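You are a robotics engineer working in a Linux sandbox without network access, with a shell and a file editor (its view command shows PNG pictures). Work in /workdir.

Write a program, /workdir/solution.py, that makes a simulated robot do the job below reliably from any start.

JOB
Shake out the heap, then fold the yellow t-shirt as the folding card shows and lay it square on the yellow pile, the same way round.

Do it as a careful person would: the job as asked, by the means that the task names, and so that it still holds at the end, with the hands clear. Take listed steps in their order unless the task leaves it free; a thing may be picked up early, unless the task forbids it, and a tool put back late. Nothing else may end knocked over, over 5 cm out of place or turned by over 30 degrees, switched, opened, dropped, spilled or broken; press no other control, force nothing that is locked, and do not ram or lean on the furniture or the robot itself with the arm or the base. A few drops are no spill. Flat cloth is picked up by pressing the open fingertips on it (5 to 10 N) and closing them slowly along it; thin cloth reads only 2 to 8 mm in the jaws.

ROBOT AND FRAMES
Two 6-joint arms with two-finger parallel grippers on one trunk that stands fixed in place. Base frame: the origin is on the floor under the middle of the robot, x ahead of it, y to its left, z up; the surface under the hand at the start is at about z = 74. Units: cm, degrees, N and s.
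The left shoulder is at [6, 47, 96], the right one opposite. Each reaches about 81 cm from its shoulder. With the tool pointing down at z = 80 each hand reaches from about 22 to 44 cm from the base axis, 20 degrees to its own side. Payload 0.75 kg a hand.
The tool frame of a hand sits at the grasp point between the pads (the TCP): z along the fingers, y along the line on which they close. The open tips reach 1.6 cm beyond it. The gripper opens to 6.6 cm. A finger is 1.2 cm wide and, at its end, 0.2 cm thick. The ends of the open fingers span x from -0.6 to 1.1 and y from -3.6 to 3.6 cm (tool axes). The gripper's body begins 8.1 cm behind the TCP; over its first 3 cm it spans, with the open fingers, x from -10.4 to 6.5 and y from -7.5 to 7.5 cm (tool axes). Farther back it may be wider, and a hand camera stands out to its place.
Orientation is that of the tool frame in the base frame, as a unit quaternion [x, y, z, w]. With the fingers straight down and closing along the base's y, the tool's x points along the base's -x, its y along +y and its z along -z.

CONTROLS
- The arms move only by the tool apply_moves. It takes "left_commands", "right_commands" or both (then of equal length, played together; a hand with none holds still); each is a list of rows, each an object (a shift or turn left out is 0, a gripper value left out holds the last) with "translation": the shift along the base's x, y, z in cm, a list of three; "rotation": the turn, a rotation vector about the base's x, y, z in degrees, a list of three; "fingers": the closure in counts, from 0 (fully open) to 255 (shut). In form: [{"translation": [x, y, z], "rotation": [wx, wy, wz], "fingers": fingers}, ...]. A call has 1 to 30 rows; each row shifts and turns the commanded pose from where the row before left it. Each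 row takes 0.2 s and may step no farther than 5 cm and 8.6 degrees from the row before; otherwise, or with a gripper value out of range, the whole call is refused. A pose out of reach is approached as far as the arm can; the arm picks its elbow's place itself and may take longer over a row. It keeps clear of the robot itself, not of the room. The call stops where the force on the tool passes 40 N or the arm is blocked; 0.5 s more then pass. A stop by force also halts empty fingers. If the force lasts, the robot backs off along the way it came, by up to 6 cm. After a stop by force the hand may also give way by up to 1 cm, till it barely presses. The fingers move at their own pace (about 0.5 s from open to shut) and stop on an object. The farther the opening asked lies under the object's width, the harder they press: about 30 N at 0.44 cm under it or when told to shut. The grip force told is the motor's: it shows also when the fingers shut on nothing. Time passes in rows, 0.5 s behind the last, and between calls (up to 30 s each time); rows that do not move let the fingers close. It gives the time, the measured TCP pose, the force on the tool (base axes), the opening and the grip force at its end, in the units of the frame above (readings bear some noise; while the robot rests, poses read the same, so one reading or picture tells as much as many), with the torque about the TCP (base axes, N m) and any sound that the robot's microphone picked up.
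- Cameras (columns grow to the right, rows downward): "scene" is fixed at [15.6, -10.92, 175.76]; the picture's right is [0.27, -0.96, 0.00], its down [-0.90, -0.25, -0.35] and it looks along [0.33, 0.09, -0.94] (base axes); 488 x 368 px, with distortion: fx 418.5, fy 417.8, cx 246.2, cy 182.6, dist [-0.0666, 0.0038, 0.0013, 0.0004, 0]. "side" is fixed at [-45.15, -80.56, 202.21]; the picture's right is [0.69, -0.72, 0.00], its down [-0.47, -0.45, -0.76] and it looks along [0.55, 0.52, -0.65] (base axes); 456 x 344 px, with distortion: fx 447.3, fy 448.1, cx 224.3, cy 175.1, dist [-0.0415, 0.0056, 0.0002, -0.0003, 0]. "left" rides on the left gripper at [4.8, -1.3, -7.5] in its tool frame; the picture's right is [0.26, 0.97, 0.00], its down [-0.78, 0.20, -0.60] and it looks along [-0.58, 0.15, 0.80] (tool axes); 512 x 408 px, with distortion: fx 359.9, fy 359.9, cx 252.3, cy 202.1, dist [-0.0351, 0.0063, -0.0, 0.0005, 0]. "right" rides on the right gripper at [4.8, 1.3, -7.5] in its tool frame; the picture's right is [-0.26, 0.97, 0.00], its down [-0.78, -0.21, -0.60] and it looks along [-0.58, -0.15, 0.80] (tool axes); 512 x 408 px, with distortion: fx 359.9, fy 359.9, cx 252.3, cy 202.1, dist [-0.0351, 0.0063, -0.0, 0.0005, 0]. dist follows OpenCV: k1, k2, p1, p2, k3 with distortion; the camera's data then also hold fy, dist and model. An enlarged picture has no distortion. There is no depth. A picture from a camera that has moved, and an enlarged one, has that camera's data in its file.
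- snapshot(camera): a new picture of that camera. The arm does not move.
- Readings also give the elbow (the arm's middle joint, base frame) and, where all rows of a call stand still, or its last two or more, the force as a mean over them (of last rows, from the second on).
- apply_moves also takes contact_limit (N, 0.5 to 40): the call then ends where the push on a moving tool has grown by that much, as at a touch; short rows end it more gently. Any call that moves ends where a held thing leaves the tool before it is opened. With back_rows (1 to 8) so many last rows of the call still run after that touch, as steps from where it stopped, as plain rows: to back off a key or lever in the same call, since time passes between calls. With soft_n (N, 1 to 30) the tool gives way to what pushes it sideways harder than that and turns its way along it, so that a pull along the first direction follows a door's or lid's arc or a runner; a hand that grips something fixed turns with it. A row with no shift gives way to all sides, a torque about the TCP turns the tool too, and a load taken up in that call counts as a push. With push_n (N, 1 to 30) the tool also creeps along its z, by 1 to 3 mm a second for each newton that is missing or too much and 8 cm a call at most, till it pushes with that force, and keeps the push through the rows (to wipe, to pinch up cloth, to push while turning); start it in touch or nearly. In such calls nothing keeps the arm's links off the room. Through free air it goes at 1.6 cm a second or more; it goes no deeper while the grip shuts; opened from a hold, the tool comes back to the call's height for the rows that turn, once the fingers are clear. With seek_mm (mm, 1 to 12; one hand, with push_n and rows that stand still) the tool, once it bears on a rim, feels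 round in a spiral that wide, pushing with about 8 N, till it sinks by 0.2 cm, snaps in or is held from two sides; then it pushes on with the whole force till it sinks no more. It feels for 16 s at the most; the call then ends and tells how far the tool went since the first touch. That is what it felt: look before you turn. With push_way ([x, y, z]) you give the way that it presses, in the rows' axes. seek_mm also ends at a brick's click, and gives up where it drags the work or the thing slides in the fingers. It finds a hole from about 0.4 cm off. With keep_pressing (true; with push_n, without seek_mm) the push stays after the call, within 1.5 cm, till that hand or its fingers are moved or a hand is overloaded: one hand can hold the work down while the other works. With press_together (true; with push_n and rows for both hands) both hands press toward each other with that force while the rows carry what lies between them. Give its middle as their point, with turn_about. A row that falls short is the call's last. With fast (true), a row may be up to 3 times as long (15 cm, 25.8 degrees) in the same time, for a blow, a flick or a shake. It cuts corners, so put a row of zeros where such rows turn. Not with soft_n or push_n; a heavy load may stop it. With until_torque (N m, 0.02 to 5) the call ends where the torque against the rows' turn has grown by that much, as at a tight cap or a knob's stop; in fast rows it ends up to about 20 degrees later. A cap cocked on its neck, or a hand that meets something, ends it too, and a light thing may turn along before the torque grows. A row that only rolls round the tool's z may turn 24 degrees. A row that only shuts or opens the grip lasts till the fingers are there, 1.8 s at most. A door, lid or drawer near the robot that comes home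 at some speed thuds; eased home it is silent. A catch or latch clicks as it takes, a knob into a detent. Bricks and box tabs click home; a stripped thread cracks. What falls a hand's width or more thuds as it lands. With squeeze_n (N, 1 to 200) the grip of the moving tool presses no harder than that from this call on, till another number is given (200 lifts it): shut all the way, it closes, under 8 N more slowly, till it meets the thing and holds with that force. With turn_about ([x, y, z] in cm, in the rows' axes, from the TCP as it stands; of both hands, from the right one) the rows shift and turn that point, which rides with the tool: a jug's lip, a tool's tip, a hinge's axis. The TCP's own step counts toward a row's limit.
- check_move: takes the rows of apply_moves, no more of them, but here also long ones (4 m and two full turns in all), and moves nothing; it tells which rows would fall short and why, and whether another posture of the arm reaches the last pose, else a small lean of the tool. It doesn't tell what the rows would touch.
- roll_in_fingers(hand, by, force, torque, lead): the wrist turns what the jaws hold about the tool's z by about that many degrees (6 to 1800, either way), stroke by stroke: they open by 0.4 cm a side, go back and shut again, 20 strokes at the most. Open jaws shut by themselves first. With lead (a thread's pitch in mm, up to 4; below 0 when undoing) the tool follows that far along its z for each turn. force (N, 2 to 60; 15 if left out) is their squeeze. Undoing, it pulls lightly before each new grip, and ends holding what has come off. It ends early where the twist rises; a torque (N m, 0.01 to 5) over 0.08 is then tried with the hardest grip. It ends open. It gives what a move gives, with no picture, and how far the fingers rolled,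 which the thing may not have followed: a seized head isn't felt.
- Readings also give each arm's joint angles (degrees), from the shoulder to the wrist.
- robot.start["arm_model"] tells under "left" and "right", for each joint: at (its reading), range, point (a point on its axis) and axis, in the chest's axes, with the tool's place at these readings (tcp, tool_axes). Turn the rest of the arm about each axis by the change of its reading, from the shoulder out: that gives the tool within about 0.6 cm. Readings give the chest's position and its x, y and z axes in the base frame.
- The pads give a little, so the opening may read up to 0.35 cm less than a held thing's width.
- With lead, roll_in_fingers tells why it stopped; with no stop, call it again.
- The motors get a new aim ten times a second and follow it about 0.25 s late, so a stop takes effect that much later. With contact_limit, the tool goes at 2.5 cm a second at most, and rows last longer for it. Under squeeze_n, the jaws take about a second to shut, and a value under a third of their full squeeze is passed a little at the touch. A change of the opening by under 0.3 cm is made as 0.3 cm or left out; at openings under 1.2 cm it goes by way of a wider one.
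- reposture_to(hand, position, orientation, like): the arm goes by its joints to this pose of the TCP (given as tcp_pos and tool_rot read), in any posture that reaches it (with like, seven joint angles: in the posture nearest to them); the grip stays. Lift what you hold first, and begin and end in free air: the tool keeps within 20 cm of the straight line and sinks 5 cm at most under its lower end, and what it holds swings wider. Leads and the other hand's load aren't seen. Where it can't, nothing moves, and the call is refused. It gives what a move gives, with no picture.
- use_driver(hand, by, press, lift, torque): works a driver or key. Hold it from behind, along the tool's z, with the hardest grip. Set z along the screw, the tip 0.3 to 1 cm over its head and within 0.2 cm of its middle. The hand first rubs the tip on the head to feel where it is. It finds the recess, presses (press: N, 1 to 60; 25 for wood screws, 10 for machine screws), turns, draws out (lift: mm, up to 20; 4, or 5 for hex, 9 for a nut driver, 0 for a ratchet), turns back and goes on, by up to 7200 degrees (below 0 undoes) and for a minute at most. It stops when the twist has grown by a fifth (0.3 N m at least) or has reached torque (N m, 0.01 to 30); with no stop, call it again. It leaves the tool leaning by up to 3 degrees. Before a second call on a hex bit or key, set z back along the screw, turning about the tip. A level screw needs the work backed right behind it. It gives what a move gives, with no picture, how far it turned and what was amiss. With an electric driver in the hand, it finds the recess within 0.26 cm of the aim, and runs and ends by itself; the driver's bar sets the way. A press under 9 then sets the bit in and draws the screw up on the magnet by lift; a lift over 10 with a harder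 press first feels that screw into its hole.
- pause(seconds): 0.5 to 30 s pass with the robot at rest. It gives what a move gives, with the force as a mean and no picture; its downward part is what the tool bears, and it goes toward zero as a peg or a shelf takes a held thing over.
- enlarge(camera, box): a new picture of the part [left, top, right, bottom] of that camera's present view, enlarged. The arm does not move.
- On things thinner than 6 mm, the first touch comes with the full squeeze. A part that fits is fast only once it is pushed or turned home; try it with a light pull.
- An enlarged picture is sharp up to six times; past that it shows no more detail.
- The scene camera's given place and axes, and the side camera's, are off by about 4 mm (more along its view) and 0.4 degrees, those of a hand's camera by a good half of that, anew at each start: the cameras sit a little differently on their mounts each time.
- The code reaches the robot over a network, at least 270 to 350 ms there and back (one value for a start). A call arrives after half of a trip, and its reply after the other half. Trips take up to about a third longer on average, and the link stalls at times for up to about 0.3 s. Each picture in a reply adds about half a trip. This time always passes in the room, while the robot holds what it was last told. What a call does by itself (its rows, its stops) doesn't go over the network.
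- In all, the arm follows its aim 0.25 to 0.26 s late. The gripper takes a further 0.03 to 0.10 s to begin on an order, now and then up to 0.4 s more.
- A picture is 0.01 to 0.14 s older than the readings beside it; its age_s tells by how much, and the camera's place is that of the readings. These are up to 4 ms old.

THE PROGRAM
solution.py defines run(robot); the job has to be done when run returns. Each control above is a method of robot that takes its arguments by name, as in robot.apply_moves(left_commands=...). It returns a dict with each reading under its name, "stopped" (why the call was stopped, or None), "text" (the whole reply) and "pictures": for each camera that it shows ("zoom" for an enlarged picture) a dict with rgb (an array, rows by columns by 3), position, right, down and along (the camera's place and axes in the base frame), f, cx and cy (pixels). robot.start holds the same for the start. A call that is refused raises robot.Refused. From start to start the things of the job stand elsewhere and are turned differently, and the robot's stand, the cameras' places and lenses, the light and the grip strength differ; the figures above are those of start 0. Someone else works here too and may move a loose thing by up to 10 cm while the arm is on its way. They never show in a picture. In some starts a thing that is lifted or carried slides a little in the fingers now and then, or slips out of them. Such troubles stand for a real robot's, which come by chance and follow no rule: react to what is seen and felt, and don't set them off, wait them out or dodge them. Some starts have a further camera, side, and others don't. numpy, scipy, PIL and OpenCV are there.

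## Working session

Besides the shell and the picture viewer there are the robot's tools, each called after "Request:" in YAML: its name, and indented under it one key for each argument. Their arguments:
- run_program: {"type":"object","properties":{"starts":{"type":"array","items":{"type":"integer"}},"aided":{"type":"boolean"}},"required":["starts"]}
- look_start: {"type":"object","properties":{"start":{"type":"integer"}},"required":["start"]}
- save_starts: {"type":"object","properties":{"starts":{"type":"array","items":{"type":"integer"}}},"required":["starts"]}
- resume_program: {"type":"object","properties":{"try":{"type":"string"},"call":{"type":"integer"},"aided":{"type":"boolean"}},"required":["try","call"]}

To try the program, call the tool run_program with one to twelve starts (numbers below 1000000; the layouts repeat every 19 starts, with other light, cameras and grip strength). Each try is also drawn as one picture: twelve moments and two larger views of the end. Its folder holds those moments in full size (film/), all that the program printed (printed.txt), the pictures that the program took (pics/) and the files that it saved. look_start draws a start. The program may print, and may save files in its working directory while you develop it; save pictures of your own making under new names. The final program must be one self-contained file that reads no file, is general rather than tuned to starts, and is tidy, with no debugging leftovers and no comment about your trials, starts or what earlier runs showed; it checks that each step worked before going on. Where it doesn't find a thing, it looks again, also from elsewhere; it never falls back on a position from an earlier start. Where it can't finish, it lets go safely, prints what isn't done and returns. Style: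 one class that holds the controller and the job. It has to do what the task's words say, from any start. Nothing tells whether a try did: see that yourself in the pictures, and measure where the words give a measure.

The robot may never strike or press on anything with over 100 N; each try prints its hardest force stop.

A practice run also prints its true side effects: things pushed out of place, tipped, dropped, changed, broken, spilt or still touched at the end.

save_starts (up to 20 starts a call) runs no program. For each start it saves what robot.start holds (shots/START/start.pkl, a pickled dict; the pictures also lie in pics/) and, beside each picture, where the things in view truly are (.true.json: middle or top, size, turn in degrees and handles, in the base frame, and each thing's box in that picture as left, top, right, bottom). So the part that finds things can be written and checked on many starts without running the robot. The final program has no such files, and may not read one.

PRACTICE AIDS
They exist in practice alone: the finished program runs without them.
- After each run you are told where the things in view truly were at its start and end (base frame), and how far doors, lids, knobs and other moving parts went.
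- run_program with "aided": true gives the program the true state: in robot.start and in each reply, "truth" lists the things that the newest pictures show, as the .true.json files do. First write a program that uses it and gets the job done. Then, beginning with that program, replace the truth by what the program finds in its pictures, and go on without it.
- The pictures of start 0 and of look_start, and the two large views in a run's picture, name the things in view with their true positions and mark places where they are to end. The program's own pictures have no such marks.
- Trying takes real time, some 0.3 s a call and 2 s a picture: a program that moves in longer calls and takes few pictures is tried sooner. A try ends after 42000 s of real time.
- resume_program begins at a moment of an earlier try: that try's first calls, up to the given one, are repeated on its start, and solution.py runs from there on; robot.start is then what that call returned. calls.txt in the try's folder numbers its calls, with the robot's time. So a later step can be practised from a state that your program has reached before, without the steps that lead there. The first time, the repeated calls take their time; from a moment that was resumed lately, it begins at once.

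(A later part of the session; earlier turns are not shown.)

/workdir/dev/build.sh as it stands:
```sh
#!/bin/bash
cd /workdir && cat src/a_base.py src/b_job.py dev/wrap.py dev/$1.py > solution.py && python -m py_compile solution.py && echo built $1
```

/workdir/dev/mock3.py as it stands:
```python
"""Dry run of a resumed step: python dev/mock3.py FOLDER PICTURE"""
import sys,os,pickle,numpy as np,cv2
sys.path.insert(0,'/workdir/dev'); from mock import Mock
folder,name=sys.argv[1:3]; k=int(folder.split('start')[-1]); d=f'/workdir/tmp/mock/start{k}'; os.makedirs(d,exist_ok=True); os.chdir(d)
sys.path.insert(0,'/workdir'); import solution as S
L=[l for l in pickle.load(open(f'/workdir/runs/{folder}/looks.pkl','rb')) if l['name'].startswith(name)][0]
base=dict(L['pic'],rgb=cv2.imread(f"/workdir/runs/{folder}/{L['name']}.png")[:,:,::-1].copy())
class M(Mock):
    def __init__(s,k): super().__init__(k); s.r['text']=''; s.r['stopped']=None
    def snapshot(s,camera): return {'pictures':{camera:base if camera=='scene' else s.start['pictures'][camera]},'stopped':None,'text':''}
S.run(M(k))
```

```bash
cd /workdir && sed -n 1,380p src/b_job.py
```

```text
class ShirtFolder:
    """The controller and the job."""

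    def __init__(self, robot):
        self.robot, self.state = robot, robot.start
        self.scene = robot.start['pictures']['scene']
        self.errors = np.zeros(len(ERROR_SIZES))
        self.aim, self.sent, self.held = {}, {}, {}
        self.view = self.shirt = self.rim = self.free = self.edge = self.right_limit = None
        self.frame = self.pile = self.pile_home = None
        for hand in HANDS:
            self.resync(hand)

    # ------------------------------------------------------------ moving

    def call(self, control, **arguments):
        reply = getattr(self.robot, control)(**arguments)
        if 'left_tcp_pos' in reply:
            self.state = reply
        return reply

    def reading(self, hand):
        rotation = Rotation.from_quat(self.state[hand + '_tool_rot'])
        direction = rotation.apply(UP)
        tip, lean = self.state[hand + '_tcp_pos'] + FINGERTIP * direction, lean_of(direction)
        twist = bearing((swing(lean).inv() * rotation).apply([-1, 0, 0]))
        return np.r_[tip, lean, outward(hand, tip) + wrap(twist - outward(hand, tip))]

    def error(self, hand, pose):
        """What a pose that the motors read lacks, to be the pose that the scene camera sees."""
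        direction = swing(pose[3:5]).apply(-UP)
        shift, turn = error_terms(hand, pose[:3], direction, self.scene['position'])
        turned = Rotation.from_rotvec(turn @ self.errors).apply(direction)
        return np.r_[shift @ self.errors, 0, lean_of(turned) - pose[3:5], 0]

    def where(self, hand):
        return self.reading(hand) + self.error(hand, self.reading(hand))

    def for_motors(self, hand, pose):
        return within_reach(hand, pose - self.error(hand, within_reach(hand, pose)))

    def resync(self, hand):
        self.sent[hand], self.aim[hand] = self.reading(hand), self.where(hand)

    def made_up(self, hand):
        """The aim that makes up for how far the soft arm trails its command."""
        return self.aim[hand] + np.r_[np.clip(self.sent[hand] - self.reading(hand), -2.2, 2.2)[:3], 0, 0, 0]

    def raised(self, hands, height):
        return {hand: self.aim[hand] + height * RISE for hand in hands}

    def carrying(self, hand, point, lean=(0, 0), twist=None):
        """A pose at point, twisted as asked or as now, as far as that is easy on the wrist."""
        twist = self.aim[hand][5] if twist is None else twist
        return np.r_[point, lean, np.clip(twist, outward(hand, point) - 150, outward(hand, point) + 150)]

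    def rows(self, leg, hands, speed):
        """Rows for one leg: it may name poses for hands, an opening and a least number of rows."""
        routes = {hand: np.vstack([self.aim[hand], leg.get(hand, self.aim[hand])]) for hand in hands}
        count = max(len(route) + int(norm(np.diff(route * (3, 3, 3, 1, 1, 1), axis=0)).sum() / 6)
                    for route in routes.values())
        paths = {hand: np.array([self.sent[hand]] + [self.for_motors(hand, pose) if hand in leg else self.sent[hand]
                                                     for pose in resampled(route, np.linspace(0, 1, count)[1:])])
                 for hand, route in routes.items()}
        steps = np.diff(list(paths.values()), axis=1)
        turns = (norm(steps[..., 3:5]) + abs(steps[..., 5])) / (21 if speed > PLAIN_SPEED else 7.5)
        effort = np.r_[0, np.cumsum(np.maximum(norm(steps[..., :3]) / speed, turns).max(0) + 1e-6)]
        marks = np.linspace(0, effort[-1], 1 + max(int(np.ceil(effort[-1])), leg.get('rows', 1)))
        rows = {}
        for hand in hands:
            poses = resampled(paths[hand], marks, effort)
            turned = Rotation.concatenate([orientation(pose) for pose in poses])
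            shifts = np.diff(poses[:, :3] - FINGERTIP * turned.apply(UP), axis=0)
            rotations = (turned[1:] * turned[:-1].inv()).as_rotvec(degrees=True)
            rows[hand] = [{'translation': shift.tolist(), 'rotation': rotation.tolist()}
                          for shift, rotation in zip(shifts, rotations)]
            if 'opening' in leg:
                opening = leg['opening'][hand] if isinstance(leg['opening'], dict) else leg['opening']
                rows[hand][0]['fingers'] = round(255 * (1 - opening / FULL_OPENING))
            self.aim[hand], self.sent[hand] = routes[hand][-1], poses[-1]
        return rows

    def move(self, *legs, speed=PLAIN_SPEED, **options):
        """Play legs one after another; speed is in cm a row. Raises if stopped or if a grip is lost."""
        hands = [hand for hand in HANDS if any(hand in leg for leg in legs)]
        parts = [self.rows(leg, hands, leg.get('speed', speed)) for leg in legs]
        rows = {hand + '_commands': [row for part in parts for row in part[hand]] for hand in hands}
        if max(leg.get('speed', speed) for leg in legs) > PLAIN_SPEED:
            options['fast'] = True
        for first in range(0, len(rows[hands[0] + '_commands']), 30):
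            self.call('apply_moves', **{name: some[first:first + 30] for name, some in rows.items()}, **options)
            if self.state['stopped']:
                break
        astray = [hand for hand in hands if norm((self.sent[hand] - self.reading(hand))[:3]) > 4.5]
        for hand in hands if self.state['stopped'] else astray:
            self.resync(hand)
        for hand in [hand for hand in self.held if self.state[hand + '_gripper_width'] < 0.02]:
            del self.held[hand]
            raise RuntimeError(f'the shirt slipped from the {hand} hand')
        expect(not self.state['stopped'], f"a move was stopped ({self.state['stopped']})")
        expect(not astray, 'a hand did not get where it was sent')

    def park(self, *hands):
        hands = hands or HANDS
        self.move({hand: self.aim[hand] + max(88 - self.aim[hand][2], 0) * RISE for hand in hands},
                  {hand: np.r_[PARKED[hand], 0, 0, outward(hand, PARKED[hand])] for hand in hands}, speed=12)

    def let_go(self, *hands, onward=(0, 0)):
        """Open the hands, lift them off the cloth and take them out of the view.

        With onward, they first stroke over the cloth by that much.
        """
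        for hand in hands:
            self.held.pop(hand, None)
        stroked = {hand: self.aim[hand] + np.r_[onward, 0, 0, 0, 0] for hand in hands}
        self.move({'opening': 3.5, 'rows': 2}, stroked, {hand: pose + 7 * RISE for hand, pose in stroked.items()}, speed=3)
        self.park(*hands)

    def press(self, hands, force, opening, sink):
        """Press the fingertips down, and open or shut them along the cloth."""
        self.move({hand: self.made_up(hand) - sink * RISE for hand in hands}, {'rows': 3}, {'opening': opening},
                  push_n=force, push_way=[0, 0, -1], squeeze_n=60)
        for hand in hands:
            self.sent[hand][2] = self.aim[hand][2] = self.reading(hand)[2] - 0.6

    def set_down(self, hands, how, way):
        if how == 'spread':
            self.held.clear()
            self.press(hands, 3, 4.0, 0.5)
        else:
            self.move({hand: self.made_up(hand) for hand in hands})
        self.let_go(*hands, onward=5 * way * (how == 'wipe'))

    def shake(self, *hands):
        down, up = self.raised(hands, -12), self.raised(hands, 0)
        self.move(down, {}, up, {}, down, {}, up, {}, speed=14)

    # ------------------------------------------------------------ looking

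    def snapshot(self, camera):
        return self.call('snapshot', camera=camera)['pictures'][camera]

    def look(self):
        """Find the pile, the shirt, and the part of the shirt's rim that shows against the table."""
        self.scene = self.snapshot('scene')
        self.view = view = top_view(self.scene)
        if 'left' not in self.held:
            pile = find_folded(top_view(self.scene, PILE_TOP), self.pile)
            self.pile = self.pile if pile is None else pile
        cloth = ndimage.binary_fill_holes(view.yellow | view.purple) & (GRID[..., 0] > ROBOT_FRONT)
        dark = view.green < 0.6 * ndimage.maximum_filter(view.green, 5 * PIXELS)
        hidden = grow(shrink(~cloth & (dark | ~view.wood), 0.4), 1.2)
        for z in (TABLE, PILE_TOP) if self.pile is not None else ():
            camera = np.array(self.scene['position'])
            spots = camera[:2] + (GRID - camera[:2]) * (camera[2] - z) / (camera[2] - TABLE)
            cover = (abs(local(spots, self.pile)) < FOLDED_HALF + 0.8).all(-1)
            cloth, hidden = cloth & ~cover, hidden | grow(cover, 0.6)
        self.shirt = grow(largest(shrink(cloth, 0.6)), 1.0) & cloth
        self.rim = GRID[border(self.shirt) & ~hidden]

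    def find_shirt(self):
        for _ in range(3):
            self.look()
            if self.shirt.sum() > 100 * PIXELS ** 2:
                return
        raise RuntimeError('the shirt is not to be seen')

    def survey(self):
        """Find the pile and the free part of the table, and learn where the hands truly are."""
        self.park()
        self.find_shirt()
        if self.pile is None:
            raise RuntimeError('the yellow pile is not to be seen')
        self.edge, turn = find_front_edge(self.view)
        if abs(turn) > 15:
            raise RuntimeError('the table does not lie in reach of both hands')
        self.free = self.view.wood | self.view.yellow | self.view.purple
        self.right_limit = self.find_right_limit()
        self.calibrate()
        if not sample(self.view.seen, [(self.edge + 8, self.right_limit - 4), (50, self.right_limit - 4)]).all():
            for y in (-25, -40, -55):
                self.move({'right': np.r_[24, y, 102, -15, 0, 0], 'opening': 0}, {}, speed=10)
                self.free |= self.view_from_hand('right').wood & ~shrink(self.view.seen, 1)
            self.right_limit = self.find_right_limit()
            self.park('right')

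    def view_from_hand(self, hand):
        picture, pose = dict(self.snapshot(hand)), self.reading(hand)
        error = self.error(hand, pose)
        turn = orientation(pose + error) * orientation(pose).inv()
        picture['position'] = pose[:3] + error[:3] + turn.apply(picture['position'] - pose[:3])
        for axis in ('right', 'down', 'along'):
            picture[axis] = turn.apply(picture[axis])
        return top_view(picture)

    def obstacles(self):
        return GRID[grow(shrink(~self.free, 1.0), 1.0) & (GRID[..., 0] > self.edge + 4)]

    def find_right_limit(self):
        x, y = self.obstacles().T
        return y[(x < 54) & (y < min(-10, GRID[self.shirt][:, 1].min() - 2))].max(initial=-65)

    def far_limit(self, right, left):
        """Where the free table ends, ahead of the robot, between two values of y."""
        x, y = self.obstacles().T
        return x[(x > 52) & (y > right) & (y < left)].min(initial=90)

    def pile_side(self):
        return self.pile[1] - half_spans(self.pile)[1] - 0.7

    def showing_poses(self, hand):
        """Varied poses in which the scene camera sees the fingertips from the side, over the table."""
        random, camera = np.random.default_rng(0), np.array(self.scene['position'])
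        side = 1 if hand == 'left' else -1
        low, high = np.array([33, -15, 88]), np.array([min(52, self.far_limit(-20, 30) - 12), 32, 92])
        backdrop = shrink(ndimage.binary_fill_holes(self.free) & (GRID[..., 0] > self.edge), 3)
        for _ in range(6000):
            tip = random.uniform(low, high) * (1, side, 1)
            lean = random.uniform(15, 55) * heading(random.uniform(0, 360))
            pose = np.r_[tip, lean, outward(hand, tip) + random.uniform(-50, 50)]
            sight = orientation(pose).inv().apply(unit(camera - tip))
            if (abs(sight[1]) > 0.7 and -0.6 < sight[0] < 0.2 and arm_can(hand, tip, lean[None])[0]
                    and sample(backdrop, camera + (tip - camera) * (camera[2] - TABLE) / (camera[2] - tip[2])) > 0.5):
                yield pose

    def calibrate(self):
        """Fit the arms' errors to where the scene camera sees the fingertips."""
        terms, measured = [], []
        for hand in HANDS:
            wanted = len(measured) + 2 * 11
            for pose in islice(self.showing_poses(hand), 25):
                self.move({hand: pose, 'opening': 0}, {}, speed=10)
                tip, rotation = self.reading(hand)[:3], orientation(self.reading(hand))
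                pixels = project(self.scene, tip + 6 * np.array([(1, 0, 0), (-1, 0, 0), (0, 1, 0), (0, -1, 0)]))
                box = np.clip([pixels.min(0), pixels.max(0)], 0, self.scene['rgb'].shape[1::-1]).astype(int)
                picture = self.call('enlarge', camera='scene', box=box.ravel().tolist())['pictures']['zoom']
                seen = find_fingertips(picture, tip, rotation)
                if seen is not None:
                    terms.extend(error_terms(hand, tip, rotation.apply(UP), self.scene['position'])[0])
                    measured.extend(seen - tip[:2])
                if len(measured) == wanted:
                    break
            self.park(hand)
        if measured:
            self.errors = fit_errors(terms, measured)
        for hand in HANDS:
            self.aim[hand] = self.sent[hand] + self.error(hand, self.sent[hand])

    # ------------------------------------------------------------ gripping cloth

    def pinches(self, hand, corner, deeper=0.0, closing=None, opening=3.5, margin=0.6, inset=1.2, least_turn=-96):
        """Poses near a corner with both fingertips level on the cloth, each with its cost and bulk.

        closing is the bearing along which the fingers should close; margin and inset are
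        how far inside the rim the fingertips and the middle between them must be.
        """
        depth, leans = depth_in(self.shirt) - deeper, np.arange(-10, 47, 2.0)
        spots = GRID[(norm(GRID - corner) < 5.5 + 2 * deeper) & (depth >= inset) & (GRID[..., 0] > self.edge + 1.2)][::2]
        error = self.error(hand, within_reach(hand, np.r_[corner, TABLE, 0, 0, 0]))[:3]
        for turn in np.arange(least_turn, 101, 8.0):
            twist = outward(hand, corner) + turn
            jaw = heading(twist + 90) * opening / 2
            fit = spots[np.minimum(sample(depth, spots + jaw), sample(depth, spots - jaw)) >= margin]
            tips = np.column_stack([fit, np.full(len(fit), TABLE)])
            askew = 0 if closing is None else abs(wrap(twist + 90 - closing, 180))
            cost = norm(fit - corner)[:, None] + 0.02 * abs(leans) + 0.003 * abs(turn) + 0.03 * askew
            cost[~arm_can(hand, tips[:, None] - error, leans[:, None] * heading(twist), 58.2)] = np.inf
            if np.isfinite(cost).any():
                spot, lean = np.unravel_index(cost.argmin(), cost.shape)
                pose = np.r_[tips[spot], leans[lean] * heading(twist), twist]
                yield SimpleNamespace(cost=cost.min(), pose=pose, bulk=bulk(hand, pose))

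    def aimed_pinches(self, hand, spot, outer, tilt=0, leeway=30, turns=(-110, 110), lean=0):
        """Poses at a spot that close along the bearing outer, with the finger on that side lower by tilt."""
        tip = at(spot, TABLE)
        error, leans = self.error(hand, within_reach(hand, np.r_[tip, 0, 0, 0]))[:3], np.arange(-40, 51, 2.0)
        for turn in np.arange(turns[0], turns[1] + 1, 3.0):
            twist = outward(hand, spot) + turn
            askew = wrap(twist + 90 - outer, 180)
            vectors = leans[:, None] * heading(twist) - tilt * heading(outer + askew)
            cost = ((leans - lean) / 30) ** 2 + 0.001 * abs(turn) + (askew / 25) ** 2
            possible = np.flatnonzero(arm_can(hand, tip - error, vectors, 58.2) & (abs(askew) <= leeway))
            for index in possible[cost[possible].argsort()][::3]:
                pose = np.r_[tip, vectors[index], twist]
                if off_deck(pose) > 1:
                    yield SimpleNamespace(cost=cost[index], pose=pose, bulk=bulk(hand, pose))

    def plan_pinch(self, corners, deeper=0.0, **manner):
        return self.choose({hand: self.pinches(hand, corner, deeper, **manner) for hand, corner in corners.items()})

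    def choose(self, corners):
        """The best of the hands' poses that keep the arms apart, or None."""
        options = list(corners.values())
        holding = [bulk(hand, self.aim[hand]) for hand in self.held]
        for choice in sorted(product(*options), key=lambda some: sum(option.cost for option in some)):
            arms = holding + [option.bulk for option in choice]
            if len(arms) < 2 or clearance(*arms) > 0.5:
                return {hand: option.pose for hand, option in zip(corners, choice)}
        return None

    def pinch(self, grips, opening, force, thickness):
        """Press the open fingertips on the cloth and close them along it."""
        def above(height):
            return {hand: grip + height * RISE for hand, grip in grips.items()}

        self.move({**above(12), 'opening': opening, 'speed': 12}, {}, {**above(1.8 + thickness), 'speed': 3.5})
        self.press(grips, force, 0, 0.9)

    def take(self, find_corners, opening=3.5, force=6, thickness=0.0, **manner):
        """Pinch the corners that are found for the hands; after a miss, look again and reach further in."""
        for attempt in range(4):
            corners = {hand: corner for hand, corner in find_corners().items() if hand not in self.held}
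            opening = max(opening, 2.5 + 0.5 * attempt)
            grips = self.plan_pinch(corners, 0.4 * attempt, opening=opening, **manner)
            expect(grips, 'a corner of the shirt is out of reach')
            self.pinch(grips, opening, force, thickness)
            for hand in grips:
                if 0.14 < self.state[hand + '_gripper_width'] < 2:
                    self.held[hand] = self.where(hand)[:2] - corners[hand]
            missed = [hand for hand in grips if hand not in self.held]
            if not missed:
                return
            self.let_go(*missed)
            self.find_shirt()
        raise RuntimeError('the fingers did not catch the cloth')

    # ------------------------------------------------------------ shaking out

    def shake_out(self):
        """Go from corner to corner until the hands hold one side of the shirt, and lay it face down."""
        self.take_loose_corner()
        for _ in range(5):
            self.hang_and_trail()
            self.take(lambda: {'left': furthest(GRID[self.shirt], (0, 1))})
            self.hang_and_drape()
            span = GRID[self.shirt][:, 1].min(), self.where('left')[1]
            self.take(lambda: {'right': furthest(GRID[self.shirt], heading(35))})
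            sleeve_and_hem = self.where('right')[1] > np.average(span, weights=(0.55, 0.45))
            if sleeve_and_hem and self.lay_face_down():
                return
            if len(self.held) < 2:
                break
            self.move({'left': self.carrying('left', at(self.aim['left'] + (6, 0, 0, 0, 0, 0), TABLE + 2))})
            self.let_go('left')
        raise RuntimeError('the shirt did not come to lie open')

    def take_loose_corner(self):
        self.find_shirt()
        corner = loose_corner(self.shirt)
        grips = self.plan_pinch({'right': corner})
        if grips is None or norm(grips['right'][:2] - corner) > 3.3:
            self.take(lambda: {'left': loose_corner(self.shirt)})
            x = max(38, self.edge + 12)
            route = [(x, 5, 112), (x, -14, 112), (x, -14, 94)]
            self.move({**self.raised(['left'], 8), 'speed': 4}, *({'left': self.carrying('left', p)} for p in route),
                      {'left': self.carrying('left', (x, 3, TABLE + 2)), 'speed': 4}, speed=7)
            self.let_go('left')
            self.find_shirt()
            self.take(lambda: {'right': furthest(GRID[self.shirt], (0, 1))})
        else:
            self.take(lambda: {'right': loose_corner(self.shirt)})

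    def hang_and_trail(self):
        """Shake the shirt by one corner, then trail it over the table so that its lowest corner lies free."""
        x, first = max(40, self.edge + 14), min(self.pile_side() - 4, 10)
        last = max(first - 50, self.right_limit + 3)
        self.move({**self.raised(['right'], 8), 'speed': 4}, {'right': self.carrying('right', (41, -15, 142))}, speed=10)
        self.shake('right')
        self.move({'right': self.carrying('right', (x, first, 132)), 'speed': 7}, {},
                  {'right': self.carrying('right', (x, first, 125))},
                  {'right': self.carrying('right', (x, last, TABLE + 65 - first + last))})
        self.find_shirt()

    def hang_and_drape(self):
        """Shake the shirt by two opposite corners and drape it so that a third lies free."""
        gap = np.clip(norm((self.where('left') - self.where('right'))[:3]) + 6, 30, 49.5)
        y = min(self.pile_side() - 3, max(8, self.right_limit + 55))
```

```bash
cd /workdir && sed -n 380,712p src/b_job.py
```

```text
        def both(x, z, slack=0):
            return {'left': self.carrying('left', (x, y, z)), 'right': self.carrying('right', (x, y - gap + slack, z))}

        self.move({**self.raised(['left'], 6), 'speed': 3}, both(44, 100), both(46, 124), speed=8)
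        self.shake(*HANDS)
        self.move(both(min(62, self.far_limit(y - gap + 10, y + 5) - 4), 109), both(self.edge + 4, 90),
                  both(self.edge + 3, TABLE + 3, 2))
        self.let_go('right')
        self.find_shirt()

    def lying_place(self):
        """The frame in which the flat shirt fits between the things on the table, its collar to the right."""
        y = max(self.right_limit + 49.5, min(self.pile_side() - 6, 6))
        in_reach = SHOULDER['right'][0] + np.sqrt(max(72.5 ** 2 - (y - 1 - SHOULDER['right'][1]) ** 2, 0)) - 8.5
        x = max(self.edge + 13, min(40, in_reach, self.far_limit(y - 8, y + 4) - 22))
        return np.array([x, y + HEM_CORNER[1], -90.0])

    def lay_face_down(self):
        """Lay the shirt out by one side, then by the other, until it lies flat and face down."""
        self.lay_flat(self.FIRST_GAP, True)
        for turn in range(5):
            self.find_shirt()
            if not self.lies_open():
                return False
            if turn and (self.view.purple & self.shirt).sum() < 8 * PIXELS ** 2 and self.lies_flat():
                return True
            self.let_go(*HANDS)
            self.find_shirt()
            self.take(self.far_corners, **self.LAY_PINCH)
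            left, right = self.own_grips().values()
            self.lay_flat(min(norm(left - right), norm((self.where('left') - self.where('right'))[:3]) + 2) - self.SLACK)
        return False

    def own_grips(self):
        """Where on the flat shirt the hands have just taken its far side."""
        return {hand: corner + axes(self.frame[2]) @ self.held[hand] for hand, corner in zip(HANDS, (HEM_CORNER, SLEEVE_TIP))}

    def lay_flat(self, gap, shaken=False):
        """Hang the shirt by a sleeve and a hem corner, and unroll it on the table toward the robot."""
        self.frame = frame = self.lying_place()
        ends = {'left': place((-13.5, -33), frame), 'right': place((-23, 0), frame)}
        way = heading(frame[2] - 90 - self.SLANT)
        first, last = way @ place(SLEEVE_TIP, frame), way @ ends['right']
        ahead = min(61, self.far_limit(ends['left'][1] - 14, ends['left'][1] + 2) - 3)
        twists = {'left': self.aim['left'][5] + self.UNWIND * shaken, 'right': self.aim['right'][5]}

        def stage(contact, lift=0.0, back=0.0):
            points = {}
            for hand in HANDS:
                hanging = max(way @ ends[hand] - contact, 0)
                drag = self.DRAG * min((last - contact) / 22, 1)
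                points[hand] = at(ends[hand] - way * (hanging + drag - back), TABLE + 1.5 + hanging + lift)
            left, right = points['left'], points['right']
            left[0] = min(left[0], ahead)
            right += max(ROBOT_FRONT + 1.5 - right[0], 0) * np.array([1, 0, 1.5])
            left, right = (within_reach(hand, np.r_[points[hand], 0, 0, 0])[:3] for hand in HANDS)
            right[1] = left[1] - np.sqrt(max(gap ** 2 - (right - left)[0] ** 2 - (right - left)[2] ** 2, 400))
            return {hand: self.carrying(hand, point, twist=twists[hand]) for hand, point in zip(HANDS, (left, right))}

        self.move({**self.raised(HANDS, 5), 'speed': 3}, stage(first, 13, 24) if shaken else stage(first, 5), speed=7)
        if shaken:
            self.shake(*HANDS)
        stages = [stage(contact) for contact in np.linspace(first, last, 25)]
        self.move(stage(first, 5), {'rows': 2}, {hand: [poses[hand] for poses in stages] for hand in HANDS}, speed=4)

    SLANT, DRAG, FIRST_GAP, SLACK, UNWIND = 0, 5, 32, 2.5, 0

    def far_corners(self):
        own = local(GRID[self.shirt], self.frame)
        return {'left': place(furthest(own[own[:, 1] < -15], (1, -1)), self.frame),
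                'right': place(furthest(own, (1, 0.1)), self.frame)}

    def lies_open(self):
        own = local(GRID[self.shirt], self.frame)
        if len(own) < 750 * PIXELS ** 2 or own[:, 1].min() > -20:
            return False
        corners = {hand: local(corner, self.frame) for hand, corner in self.far_corners().items()}
        return norm(corners['left'] - HEM_CORNER) < 18 and norm(corners['right'] - SLEEVE_TIP) < 12

    def lies_flat(self):
        """Fit the frame to the shirt's body, and tell whether that has its proper shape."""
        for _ in range(2):
            u, v = local(self.rim, self.frame).T
            body = self.rim[(u > -12) & ((u < 15) | (v < -10))]
            self.frame, distances = register(body, traced(OUTLINE), self.frame)
        self.flatness = np.mean(distances < 1.2)
        return self.flatness > self.FLAT

    FLAT = 0.0

    # ------------------------------------------------------------ folding

    def edge_at(self, side, low, high):
        """Where the cloth ends on one side of the frame's middle line, between two places along it."""
        own = local(GRID[self.shirt], self.frame)
        return side * np.median([(side * own[abs(own[:, 1] - v) < 0.3, 0]).max(initial=0)
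                                 for v in np.linspace(low, high, 9)])

    def side_edge(self, side):
        """How far from the middle line a side of the shirt runs, at the hem and at the sleeve."""
        u, v = local(self.rim, self.frame).T
        beside = (side * u > 6) & (v > -31) & (v < 6)
        expect(np.ptp(np.r_[v[beside], -12]) > 10, 'a side of the shirt is not to be seen')
        slope, at_sleeve = siegelslopes(side * u[beside], v[beside])
        return np.array([at_sleeve - 33 * slope, at_sleeve])

    def fold_over(self, side, grips, lines, lean, height, release):
        """Fold a side in along a line that lies so far from the middle at the hem and at the sleeve.

        The hands stop short of the end, and go the rest of the way by what the camera sees.
        """
        across = side * axes(self.frame[2])[0]
        flaps = np.array([grips[hand][0] for hand in HANDS]) - lines
        ends = {hand: place((side * (line - flap + self.LOOP + short), grips[hand][1]), self.frame)
                for hand, line, flap, short in zip(HANDS, lines, flaps, (0, 2.5))}
        self.move({hand: arc(self.aim[hand], self.carrying(hand, at(ends[hand], TABLE + z), lean * across), 0.45 * flap + 1)
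                   for hand, flap, z in zip(HANDS, flaps, (min(height, 2), height))}, speed=3)
        self.find_shirt()
        further = np.clip(1.8 * (self.side_edge(side) - lines), (-1, -1), (3, 6))
        self.move({hand: self.aim[hand] - np.r_[length * across, 0, 0, 0, 0] for hand, length in zip(HANDS, further)}, speed=2)
        self.set_down(HANDS, release, -across)
        self.find_shirt()
        expect(abs(self.side_edge(side) - lines).max() < 2, 'a side did not fold along its line')

    LOOP, NEAR, FAR = 2.0, (0, 2, 'plain'), (30, 4, 'plain')
    LAY_PINCH = SIDE_PINCH = dict(closing=0, opening=2.6, margin=0.3, inset=0.9)
    HEM_PINCH = EDGE_PINCH = dict(closing=90)
    LINES = np.array([9.5, 10.3])

    def fold_near_side(self):
        grips = {'left': (13.5, -33.8), 'right': (23, -0.3)}
        self.fold_over(-1, grips, self.LINES, *self.NEAR)

    def fold_far_side(self):
        lines = np.clip(2 * self.LINES - self.side_edge(-1), 8.5, 12)
        self.take(self.far_corners, **self.SIDE_PINCH)
        grips = {hand: local(self.where(hand), self.frame) - (1, 0) for hand in HANDS}
        self.fold_over(1, grips, lines, *self.FAR)

    def lower_corners(self):
        own = local(GRID[self.shirt], self.frame)
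        return {'left': place(furthest(own, (-1, -1)), self.frame), 'right': place(furthest(own, (1, -1)), self.frame)}

    def ends(self):
        """Where the cloth ends toward its hem and toward its collar."""
        own = local(GRID[self.shirt], self.frame)
        strips = [own[abs(own[:, 0] - u) < 0.3, 1] for u in np.linspace(-7, 7, 15)]
        return np.median([v.min(initial=0) for v in strips]), np.percentile([v.max(initial=0) for v in strips], 85)

    def fold_hem(self):
        """Draw the strip by its hem to where both hands reach its collar, and fold the hem up to that."""
        (hem, collar), strip = self.ends(), local(self.rim, self.frame)
        offset = sum(self.edge_at(side, -4, 6) - self.edge_at(side, hem + 3, hem + 9) for side in (1, -1)) / 2
        self.take(self.lower_corners, thickness=0.5, **self.HEM_PINCH)
        own = {hand: local(self.where(hand), self.frame) for hand in HANDS}
        fold = collar - self.LENGTH
        goals = {hand: (u + offset, 2 * fold - v - self.HEM_SHORT) for hand, (u, v) in own.items()}
        grips, toward_hem = {hand: self.aim[hand].copy() for hand in HANDS}, -axes(self.frame[2])[1]

        def room(hand, point, reach):
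            lengths = np.arange(0, 40, 0.25)
            return lengths[norm(point + lengths[:, None] * toward_hem - SHOULDER[hand][:2]) < reach]

        needed = room('left', place(goals['left'], self.frame), 68.5).min(initial=39)
        shift = min(room('right', grips['right'][:2], 75.5).max(initial=0), max(needed - 6, 0))
        height = np.clip((needed - shift + 4.3) / 0.72, 14, 27)
        self.move({hand: grip + np.r_[0.2 * shift * toward_hem, 0.5 * height, 0, 0, 0] for hand, grip in grips.items()},
                  {hand: grip + np.r_[shift * toward_hem, height, 0, 0, 0] for hand, grip in grips.items()}, speed=3)
        self.find_shirt()
        self.follow_collar(strip[strip[:, 1] > -8], shift + 0.72 * height - 4.3, toward_hem)
        self.move(*({hand: self.carrying(hand, at(place((u, v - before), self.frame), TABLE + z), grips[hand][3:5])
                     for hand, (u, v) in goals.items()}
                    for before, z in ((17, min(height, 17)), (9, 11), (3, 6), (0, 4))), speed=3.5)
        self.find_shirt()
        u, v = local(self.rim, self.frame).T
        seen = v[(abs(u) < 8.5) & (abs(v - fold) < 6)]
        further = np.clip(1.8 * (fold - np.median(seen)), -1, 5) if len(seen) > 10 else 2.5
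        self.move({hand: self.aim[hand] - np.r_[further * toward_hem, 0, 0, 0, 0] for hand in HANDS}, speed=2)
        self.set_down(HANDS, 'plain', -toward_hem)
        self.find_shirt()
        low, high = self.ends()
        expect(abs(high - low - self.LENGTH) < 3, 'the hem did not fold to the right length')

    LENGTH, HEM_SHORT = 23.5, 5.5

    def follow_collar(self, outline, expected, way):
        """Move the frame along with the collar end, which has been drawn about so far."""
        best = -np.inf
        for guess in [self.frame + np.r_[(expected + extra) * way, 0] for extra in (0, -3, 3, -6, 6)]:
            own = local(self.rim, guess)
            points = self.rim[(own[:, 1] > -2) & (abs(own[:, 0]) < 14)]
            if len(points) > 20:
                frame, distances = register(points, outline, guess, 30)
                score = np.exp(-(distances / 0.6) ** 2).sum()
            else:
                frame, score = guess, 0
            if score > best:
                found, best = frame, score
        self.frame = found

    # ------------------------------------------------------------ stacking

    def pusher(self, way, length, turn, overhang):
        """The hand and the poses that push the pile by a side, or None.

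        overhang is how far the fingers' face may lean over the pile.
        """
        side = round(wrap(way - self.pile[2]) / 90) % 2
        lever = -130 * np.radians(turn) / length
        if abs(lever) > FOLDED_HALF[side] - 4.5:
            return None
        spots = []
        for share, gap in ((0, 3.5), (0, 0.6), (0.33, 0.6), (0.67, 0.6), (1, 0.6), (1, 3.5)):
            middle, now = after_push(self.pile, way, share * length, share * turn)[:2], way + share * turn
            spots.append(np.r_[middle - (FOLDED_HALF[1 - side] + gap) * heading(now) + lever * heading(now + 90), now])
        if heading(way)[0] < -0.7 and spots[0][0] + 4 > self.far_limit(spots[0][1] - 5, spots[0][1] + 5):
            return None
        for tilt in range(-12, overhang + 1, 4):
            for hand, facing, lean in (('left', 180, tilt), ('right', 0, 30 - tilt)):
                turns = [wrap(now + facing - outward(hand, (x, y))) for x, y, now in spots]
                poses = [np.r_[x, y, TABLE + 1.1, lean * heading(now + facing), outward(hand, (x, y)) + turned]
                         for (x, y, now), turned in zip(spots, turns)]
                if max(np.abs(turns)) < 160 and all(arm_can(hand, p[:3], p[None, 3:5], 58.0)[0] for p in poses):
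                    return hand, poses
        return None

    def slide_pile(self, shortfall, enough, overhang, keep_left_of=-np.inf):
        """Push the pile until the shortfall of its frame is small enough. Returns whether it is."""
        for _ in range(6):
            if shortfall(self.pile) <= enough:
                return True
            options = []
            for push in product(self.pile[2] + np.arange(0, 360, 90), np.arange(2, 26, 1.5), np.arange(-36, 37, 4)):
                end = after_push(self.pile, *push)
                low = end[:2] - half_spans(end)
                if low[0] > self.edge - 1.5 and low[1] > keep_left_of and shortfall(end) < shortfall(self.pile) - 0.7:
                    options.append((shortfall(end) + 0.04 * push[1] + 0.015 * abs(push[2]), push))
            plan = next(filter(None, (self.pusher(*push, overhang) for _, push in sorted(options))), None)
            if plan is None:
                break
            hand, poses = plan
            self.move({hand: poses[0] + 14 * RISE, 'opening': FULL_OPENING, 'speed': 10}, {}, {hand: poses[0] + RISE})
            sag = (self.made_up(hand) - self.aim[hand]) * RISE
            self.move({hand: poses[0] + sag}, {hand: [pose + sag for pose in poses[1:-1]], 'speed': 1.3},
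                      {hand: poses[-1] + sag})
            self.park(hand)
            self.look()
        return shortfall(self.pile) <= enough

    def stack(self):
        """Turn the folded shirt over in the air and lay it on the pile, which is drawn into reach for that."""
        def beyond_reach(pile):
            return max(norm(place((-8.5, FOLDED_HALF[1] + 2), pile) - SHOULDER['right'][:2]) - 73.5, 0)

        hands = self.STACK_HANDS
        if len(hands) == 2:
            self.pile_home = self.pile.copy()
            expect(self.slide_pile(beyond_reach, 2.5, 24, GRID[self.shirt][:, 1].max() + 1.5),
                   'the pile is out of reach of the right hand')
        fold, collar = self.ends()
        middle = sum(self.edge_at(side, fold + 2, collar - 5) for side in (1, -1)) / 2
        self.take(self.lower_corners if len(hands) == 2 else lambda: {'left': place((middle, fold), self.frame)},
                  thickness=1.0, least_turn=-16, **self.EDGE_PINCH)
        own = {hand: local(self.where(hand), self.frame) - (middle, fold) for hand in hands}
        start, length = np.r_[place((middle, fold), self.frame), self.frame[2]], collar - fold
        grips = {hand: self.aim[hand].copy() for hand in hands}

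        def holding(frame, z, lean):
            """The hands' poses when the frame lies on the fold and faces the way that the collar once did."""
            return {hand: self.carrying(hand, at(place(own[hand] * (1, 0), frame), z), -lean * heading(frame[2]),
                                        grips[hand][5] + frame[2] - start[2]) for hand in hands}

        def on_pile(along):
            return np.r_[place((0, along), self.pile), start[2] + wrap(self.pile[2] + 180 - start[2])]

        high, end = PILE_TOP + length + 4, self.STUB - length / 2
        swing_round = [holding(start + share * (on_pile(length / 2 + 2) - start), high, 20 * share)
                       for share in np.linspace(0.1, 1, 10)]
        self.move({**self.raised(hands, 3), 'speed': 1.5}, holding(start + np.r_[6 * heading(start[2]), 0], high - 8, 0),
                  holding(start, high, 0), {hand: [poses[hand] for poses in swing_round] for hand in hands}, speed=3.5)
        self.move({hand: self.made_up(hand) for hand in hands})
        self.note('hang')
        self.move(holding(on_pile(length / 2 + 2), PILE_TOP + length, 20),
                  holding(on_pile(end + 3), PILE_TOP + 4, self.LAY_LEAN),
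                  holding(on_pile(end), PILE_TOP + 2.3, self.LAY_LEAN), speed=2.5)
        self.note('down')
        self.set_down(hands, self.STACK_RELEASE, -heading(self.pile[2]))

    STUB, LAY_LEAN, STACK_HANDS, STACK_RELEASE = 0.5, 30, HANDS, 'plain'

    def note(self, tag):
        pass

    def return_pile(self):
        def out_of_place(pile):
            return norm(pile[:2] - self.pile_home[:2]) + 0.12 * abs(wrap(pile[2] - self.pile_home[2]))

        if self.pile_home is not None:
            self.look()
            if not self.slide_pile(out_of_place, 2.5, -4):
                print('The pile is not quite back in its place.')
            self.pile_home = None

    # ------------------------------------------------------------ the job

    def give_up_grip(self):
        """Lay whatever is held on the free part of the table, and take the hands away."""
        if self.held:
            x, hands = max(38, self.edge + 12), list(self.held)
            places = {'left': -6, 'right': -24} if len(hands) == 2 else {hands[0]: -14}
            with suppress(RuntimeError):
                self.move({hand: self.aim[hand] + max(120 - self.aim[hand][2], 0) * RISE for hand in hands},
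                          {hand: self.carrying(hand, (x, places[hand], 120)) for hand in hands},
                          {hand: self.carrying(hand, (x, places[hand], 92)) for hand in hands},
                          {hand: self.carrying(hand, (x, places[hand] + 14, TABLE + 2.5)) for hand in hands})
        self.let_go(*HANDS)

    def run(self):
        self.survey()
        for _ in range(3):
            try:
                self.shake_out()
                self.fold_near_side()
                self.fold_far_side()
                self.fold_hem()
                self.stack()
                self.return_pile()
                return
            except RuntimeError as trouble:
                print(f'Starting again: {trouble}.')
                self.give_up_grip()
                self.return_pile()
```

View /workdir/tmp/a.png

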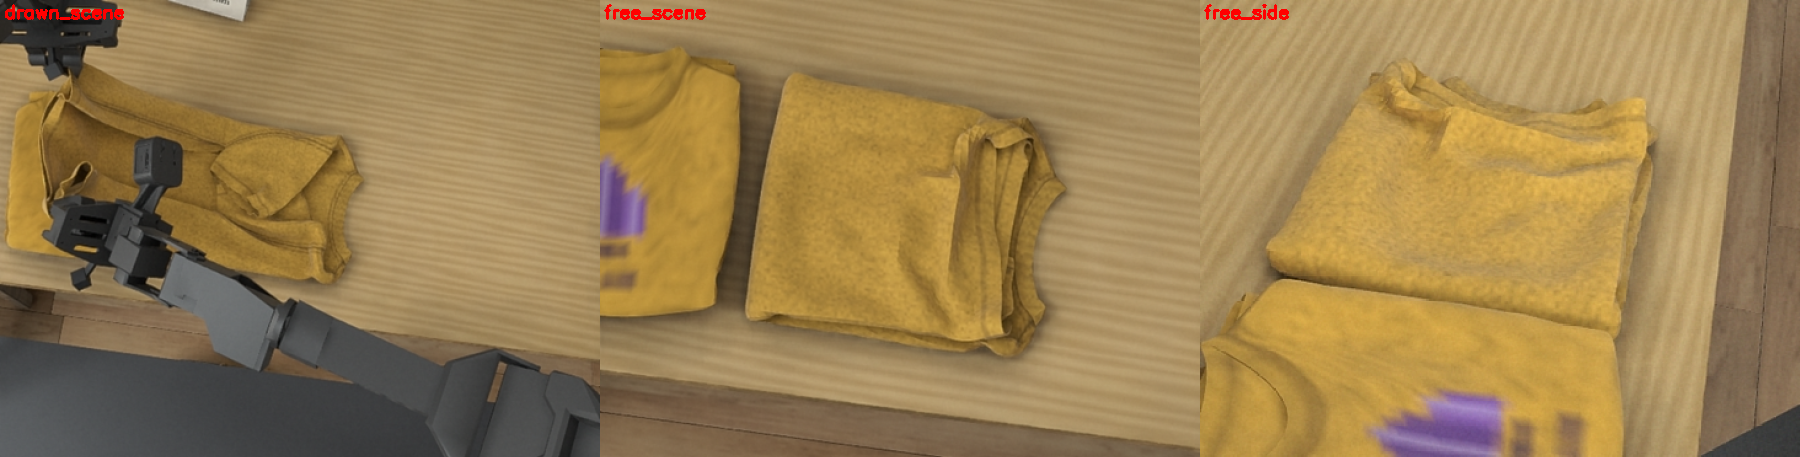

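```bash
cd /workdir && cat dev/b.sh dev/wrap.py && cat runs/028_start3/calls.txt | tail -14
```

```text
#!/bin/bash
cd /workdir && cat dev/x.py dev/$1s.py > dev/_e.py && dev/build.sh _e && python dev/mock3.py $2 $3 && grep -vE '^\[|^     |^  look' tmp/mock/start${2##*start}/log.txt | cut -c1-170


# ================================================================ development only
import re, copy, os, time, pickle, traceback, functools
class TimeUp(Exception): pass
LOG = open('log.txt', 'w', buffering=1)
def say(*a): print(*a, file=LOG)
CLEAR = 'mock' in os.getcwd()
_expect = expect
def expect(condition, complaint):
    if not condition: say('!! EXPECT', complaint)
    if not (SOFT and any(w in complaint for w in SOFT)): _expect(condition, complaint)
def r1(v): return np.round(np.asarray(v, float), 1).tolist()

class Dev(ShirtFolder):
    def __init__(self, robot):
        self.t0, self.n, self.nv, self.phase, self.T, self.looks = time.time(), 0, 0, 'start', None, []
        self.states, self.memo = {}, {}
        self.cams = {c: dict({k: v for k, v in p.items() if k != 'rgb'}, shape=p['rgb'].shape) for c, p in robot.start['pictures'].items() if c in ('scene', 'side')}
        robot.start['pictures'].setdefault('scene', dict(position=[15, -11, 176]))
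        super().__init__(robot)
    def call(self, control, **kw):
        if time.time() - self.t0 > WALL: raise TimeUp()
        r = super().call(control, **kw); self.n += 1
        if control not in ('snapshot', 'enlarge') and self.phase != 'calibrate':
            n = len(kw.get('left_commands') or kw.get('right_commands') or [])
            say(f"[{self.n}] {self.phase} {n}r{' push' if 'push_n' in kw else ''} wall {time.time()-self.t0:.0f} t {r['time_s']}", r['stopped'] or '', ' | '.join(l for l in r['text'].splitlines() if l.strip() and not re.match(r'(time_s|left_|right_|chest)', l))[:300] if not r['stopped'] else '')
            if CLEAR and len(self.held) == 2: say('      clear', round(clearance(*(bulk(h, self.reading(h)) for h in HANDS)), 1))
            for h in HANDS:
                if h + '_commands' in kw:
                    say('    ', h[0], r1(self.where(h)), 'err', r1((self.reading(h) - self.sent[h])[:3]), 'F', r[h + '_contact_force'], 'w', r[h + '_gripper_width'], 'q', np.round(r[h + '_joint angles']).astype(int).tolist())
        for t in r.get('truth') or []:
            if t['name'] == 'yellow t-shirt': self.T = t
        if r.get('truth'): self.truth = r['truth']
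        self.keep()
        return r
    KEEP = ('errors', 'aim', 'sent', 'held', 'edge', 'right_limit', 'frame', 'pile', 'pile_home', 'cams', 'T', 'memo')
    def keep(self):
        self.states[self.n] = copy.deepcopy({k: getattr(self, k, None) for k in self.KEEP})
        if self.free is not None: self.states['free'] = np.packbits(self.free)
        pickle.dump(self.states, open('states.pkl', 'wb'))
    def load(self, folder, n):
        all_ = pickle.load(open(f'/workdir/runs/{folder}/states.pkl', 'rb'))
        self.__dict__.update(all_[n]); self.n = n; self.free = np.unpackbits(all_['free']).reshape(GRID_SHAPE) > 0
        self.scene = dict(self.cams['scene'], rgb=np.zeros(self.cams['scene']['shape'], np.uint8))
    def hand_pic(self, tag, hand):
        cv2.imwrite(f'z_{tag}_{hand}.png', self.snapshot(hand)['rgb'][:, :, ::-1])
    def look(self):
        super().look()
        self.nv += 1; self.lookname = f'v{self.nv:02d}_{self.phase}'
        if self.T: say('  look', self.lookname, self.n, 'T', self.T['own_corners'], 'neck', self.T['neck'], 'open', self.T['lies_open'], 'top', self.T['top_z'], 'pile', None if self.pile is None else r1(self.pile))
        else: say('  look', self.lookname, self.n, 'pile', None if self.pile is None else r1(self.pile))
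        self.looks.append(dict(name=self.lookname, call=self.n, T=self.T, truth=getattr(self, 'truth', None), rim=self.rim.astype(np.float32), frame=None if self.frame is None else self.frame.copy(), pile=self.pile, held={h: self.where(h) for h in self.held}, grips=[],
                               pic={k: v for k, v in self.scene.items() if k != 'rgb'}))
        cv2.imwrite(self.lookname + '.png', self.scene['rgb'][:, :, ::-1])
        self.dump(); self.keep()
    def dump(self): pickle.dump(self.looks, open('looks.pkl', 'wb'))
    def lies_open(self):
        ok = super().lies_open(); keep = self.frame.copy(); self.flatness = -1
        if ok: ShirtFolder.lies_flat(self)
        self.looks[-1]['frame'] = self.frame.copy(); self.dump()
        say('  open', ok, 'area', int(self.shirt.sum() / 25), 'flat', round(self.flatness, 2), r1(self.frame), {h: r1(local(self.where(h), self.frame)) for h in self.held}); self.frame = keep
        return ok
    def lay_flat(self, gap, *a): say('  gap', round(gap, 1), {h: r1(v) for h, v in self.held.items()}); super().lay_flat(gap, *a)
    def side_edge(self, side):
        e = super().side_edge(side); say('  edge', side, r1(e), {h: r1(local(self.where(h), self.frame)) for h in self.held}); return e
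    def ends(self):
        e = super().ends(); say('  ends', r1(e)); return e
    def note(self, tag):
        p = np.mean([self.where(h)[:3] for h in self.held], 0)
        self.closeup(tag, p[:2] if tag == 'hang' else self.pile, 22, p[2] - 10 if tag == 'hang' else PILE_TOP, ('scene', 'side')); say('  T', tag, self.T)
    def follow_collar(self, *a):
        f0 = self.frame.copy(); super().follow_collar(*a); self.looks[-1]['frame'] = self.frame.copy(); say('  follow', r1(f0), r1(self.frame), 'expected', round(a[1], 1)); self.dump()
    def pinch(self, grips, opening, *a):
        say('  pinch', {h: r1(g) for h, g in grips.items()}, opening); self.looks[-1]['grips'] += [(g, opening) for g in grips.values()]; self.dump()
        super().pinch(grips, opening, *a)
    def calibrate(self):
        super().calibrate(); say('  errors', r1(np.degrees(self.errors[:10])), r1(self.errors[10:13]), r1(np.degrees(self.errors[13:])), 'edge', self.edge, 'right', self.right_limit)
    def pusher(self, *a):
        p = super().pusher(*a)
        if p: say('  push', r1(a), p[0], r1(p[1][0]))
        return p
    def closeup(self, tag, centre, half=20, z=TABLE, cams=('scene',)):
        for cam in cams:
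            if cam not in self.cams: continue
            ref = self.cams[cam]
            uv = project(ref, [at(np.asarray(centre)[:2] + (i * half, j * half), z) for i, j in ((1, 0), (-1, 0), (0, 1), (0, -1))]); H, W = ref['shape'][:2]
            lo = np.clip(uv.min(0), 0, [W - 8, H - 8]); hi = np.clip(uv.max(0), lo + 8, [W, H])
            p = self.call('enlarge', camera=cam, box=[int(lo[0]), int(lo[1]), int(hi[0]), int(hi[1])])['pictures']['zoom']
            cv2.imwrite(f'z_{tag}_{cam}.png', p['rgb'][:, :, ::-1]); pickle.dump({k: v for k, v in p.items() if k != 'rgb'}, open(f'z_{tag}_{cam}.pkl', 'wb'))

def phase(name):
    inner = getattr(Dev, name)
    @functools.wraps(inner)
    def wrapped(self, *a, **k):
        outer, self.phase = self.phase, name
        say('==', name, 'call', self.n, 'wall', round(time.time() - self.t0), 't', self.state['time_s'])
        try:
            result = inner(self, *a, **k)
            if name in AFTER: AFTER[name](self)
            return result
        finally: self.phase = outer
    setattr(Dev, name, wrapped)
SAVE = ('lay_flat', 'fold_near_side', 'fold_far_side', 'fold_hem', 'stack', 'return_pile')
def shirt_closeup(tag): return lambda s: s.closeup(f'{tag}{s.n}', GRID[s.shirt].mean(0), 27, cams=('scene', 'side'))
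AFTER = {'fold_near_side': shirt_closeup('near'), 'fold_far_side': shirt_closeup('far'), 'fold_hem': shirt_closeup('hem'),
         'stack': lambda s: (s.closeup(f'stack{s.n}', s.pile, 20, PILE_TOP, ('scene', 'side')), say('  T', s.T))}
for _n in ('survey', 'calibrate', 'take_loose_corner', 'hang_and_trail', 'hang_and_drape', 'lay_flat', 'lay_face_down', 'fold_near_side', 'fold_far_side', 'fold_hem', 'stack', 'slide_pile', 'return_pile', 'give_up_grip'):
    phase(_n)

def run(robot):
    start = int(os.getcwd().split('start')[-1]) if 'start' in os.getcwd() else 0
    d = Dev(robot); var = variant(start); d.__dict__.update(var); say('variant', var)
    try: main(d)
    except TimeUp: say('!! TIME UP')
    except RuntimeError as e: say('!! FAILED', e)
    except Exception: say('!! ' + traceback.format_exc())
    say('== end', 'call', d.n, 'wall', round(time.time() - d.t0), 't', d.state['time_s'])
112 221.0 s apply_moves
113 221.3 s snapshot
114 221.8 s snapshot
115 225.5 s apply_moves
116 228.4 s apply_moves
117 231.4 s apply_moves
118 231.7 s snapshot
119 232.3 s enlarge
120 236.4 s apply_moves
121 238.6 s apply_moves
122 241.1 s apply_moves
123 241.4 s snapshot
124 242.1 s enlarge
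125 242.6 s enlarge
```

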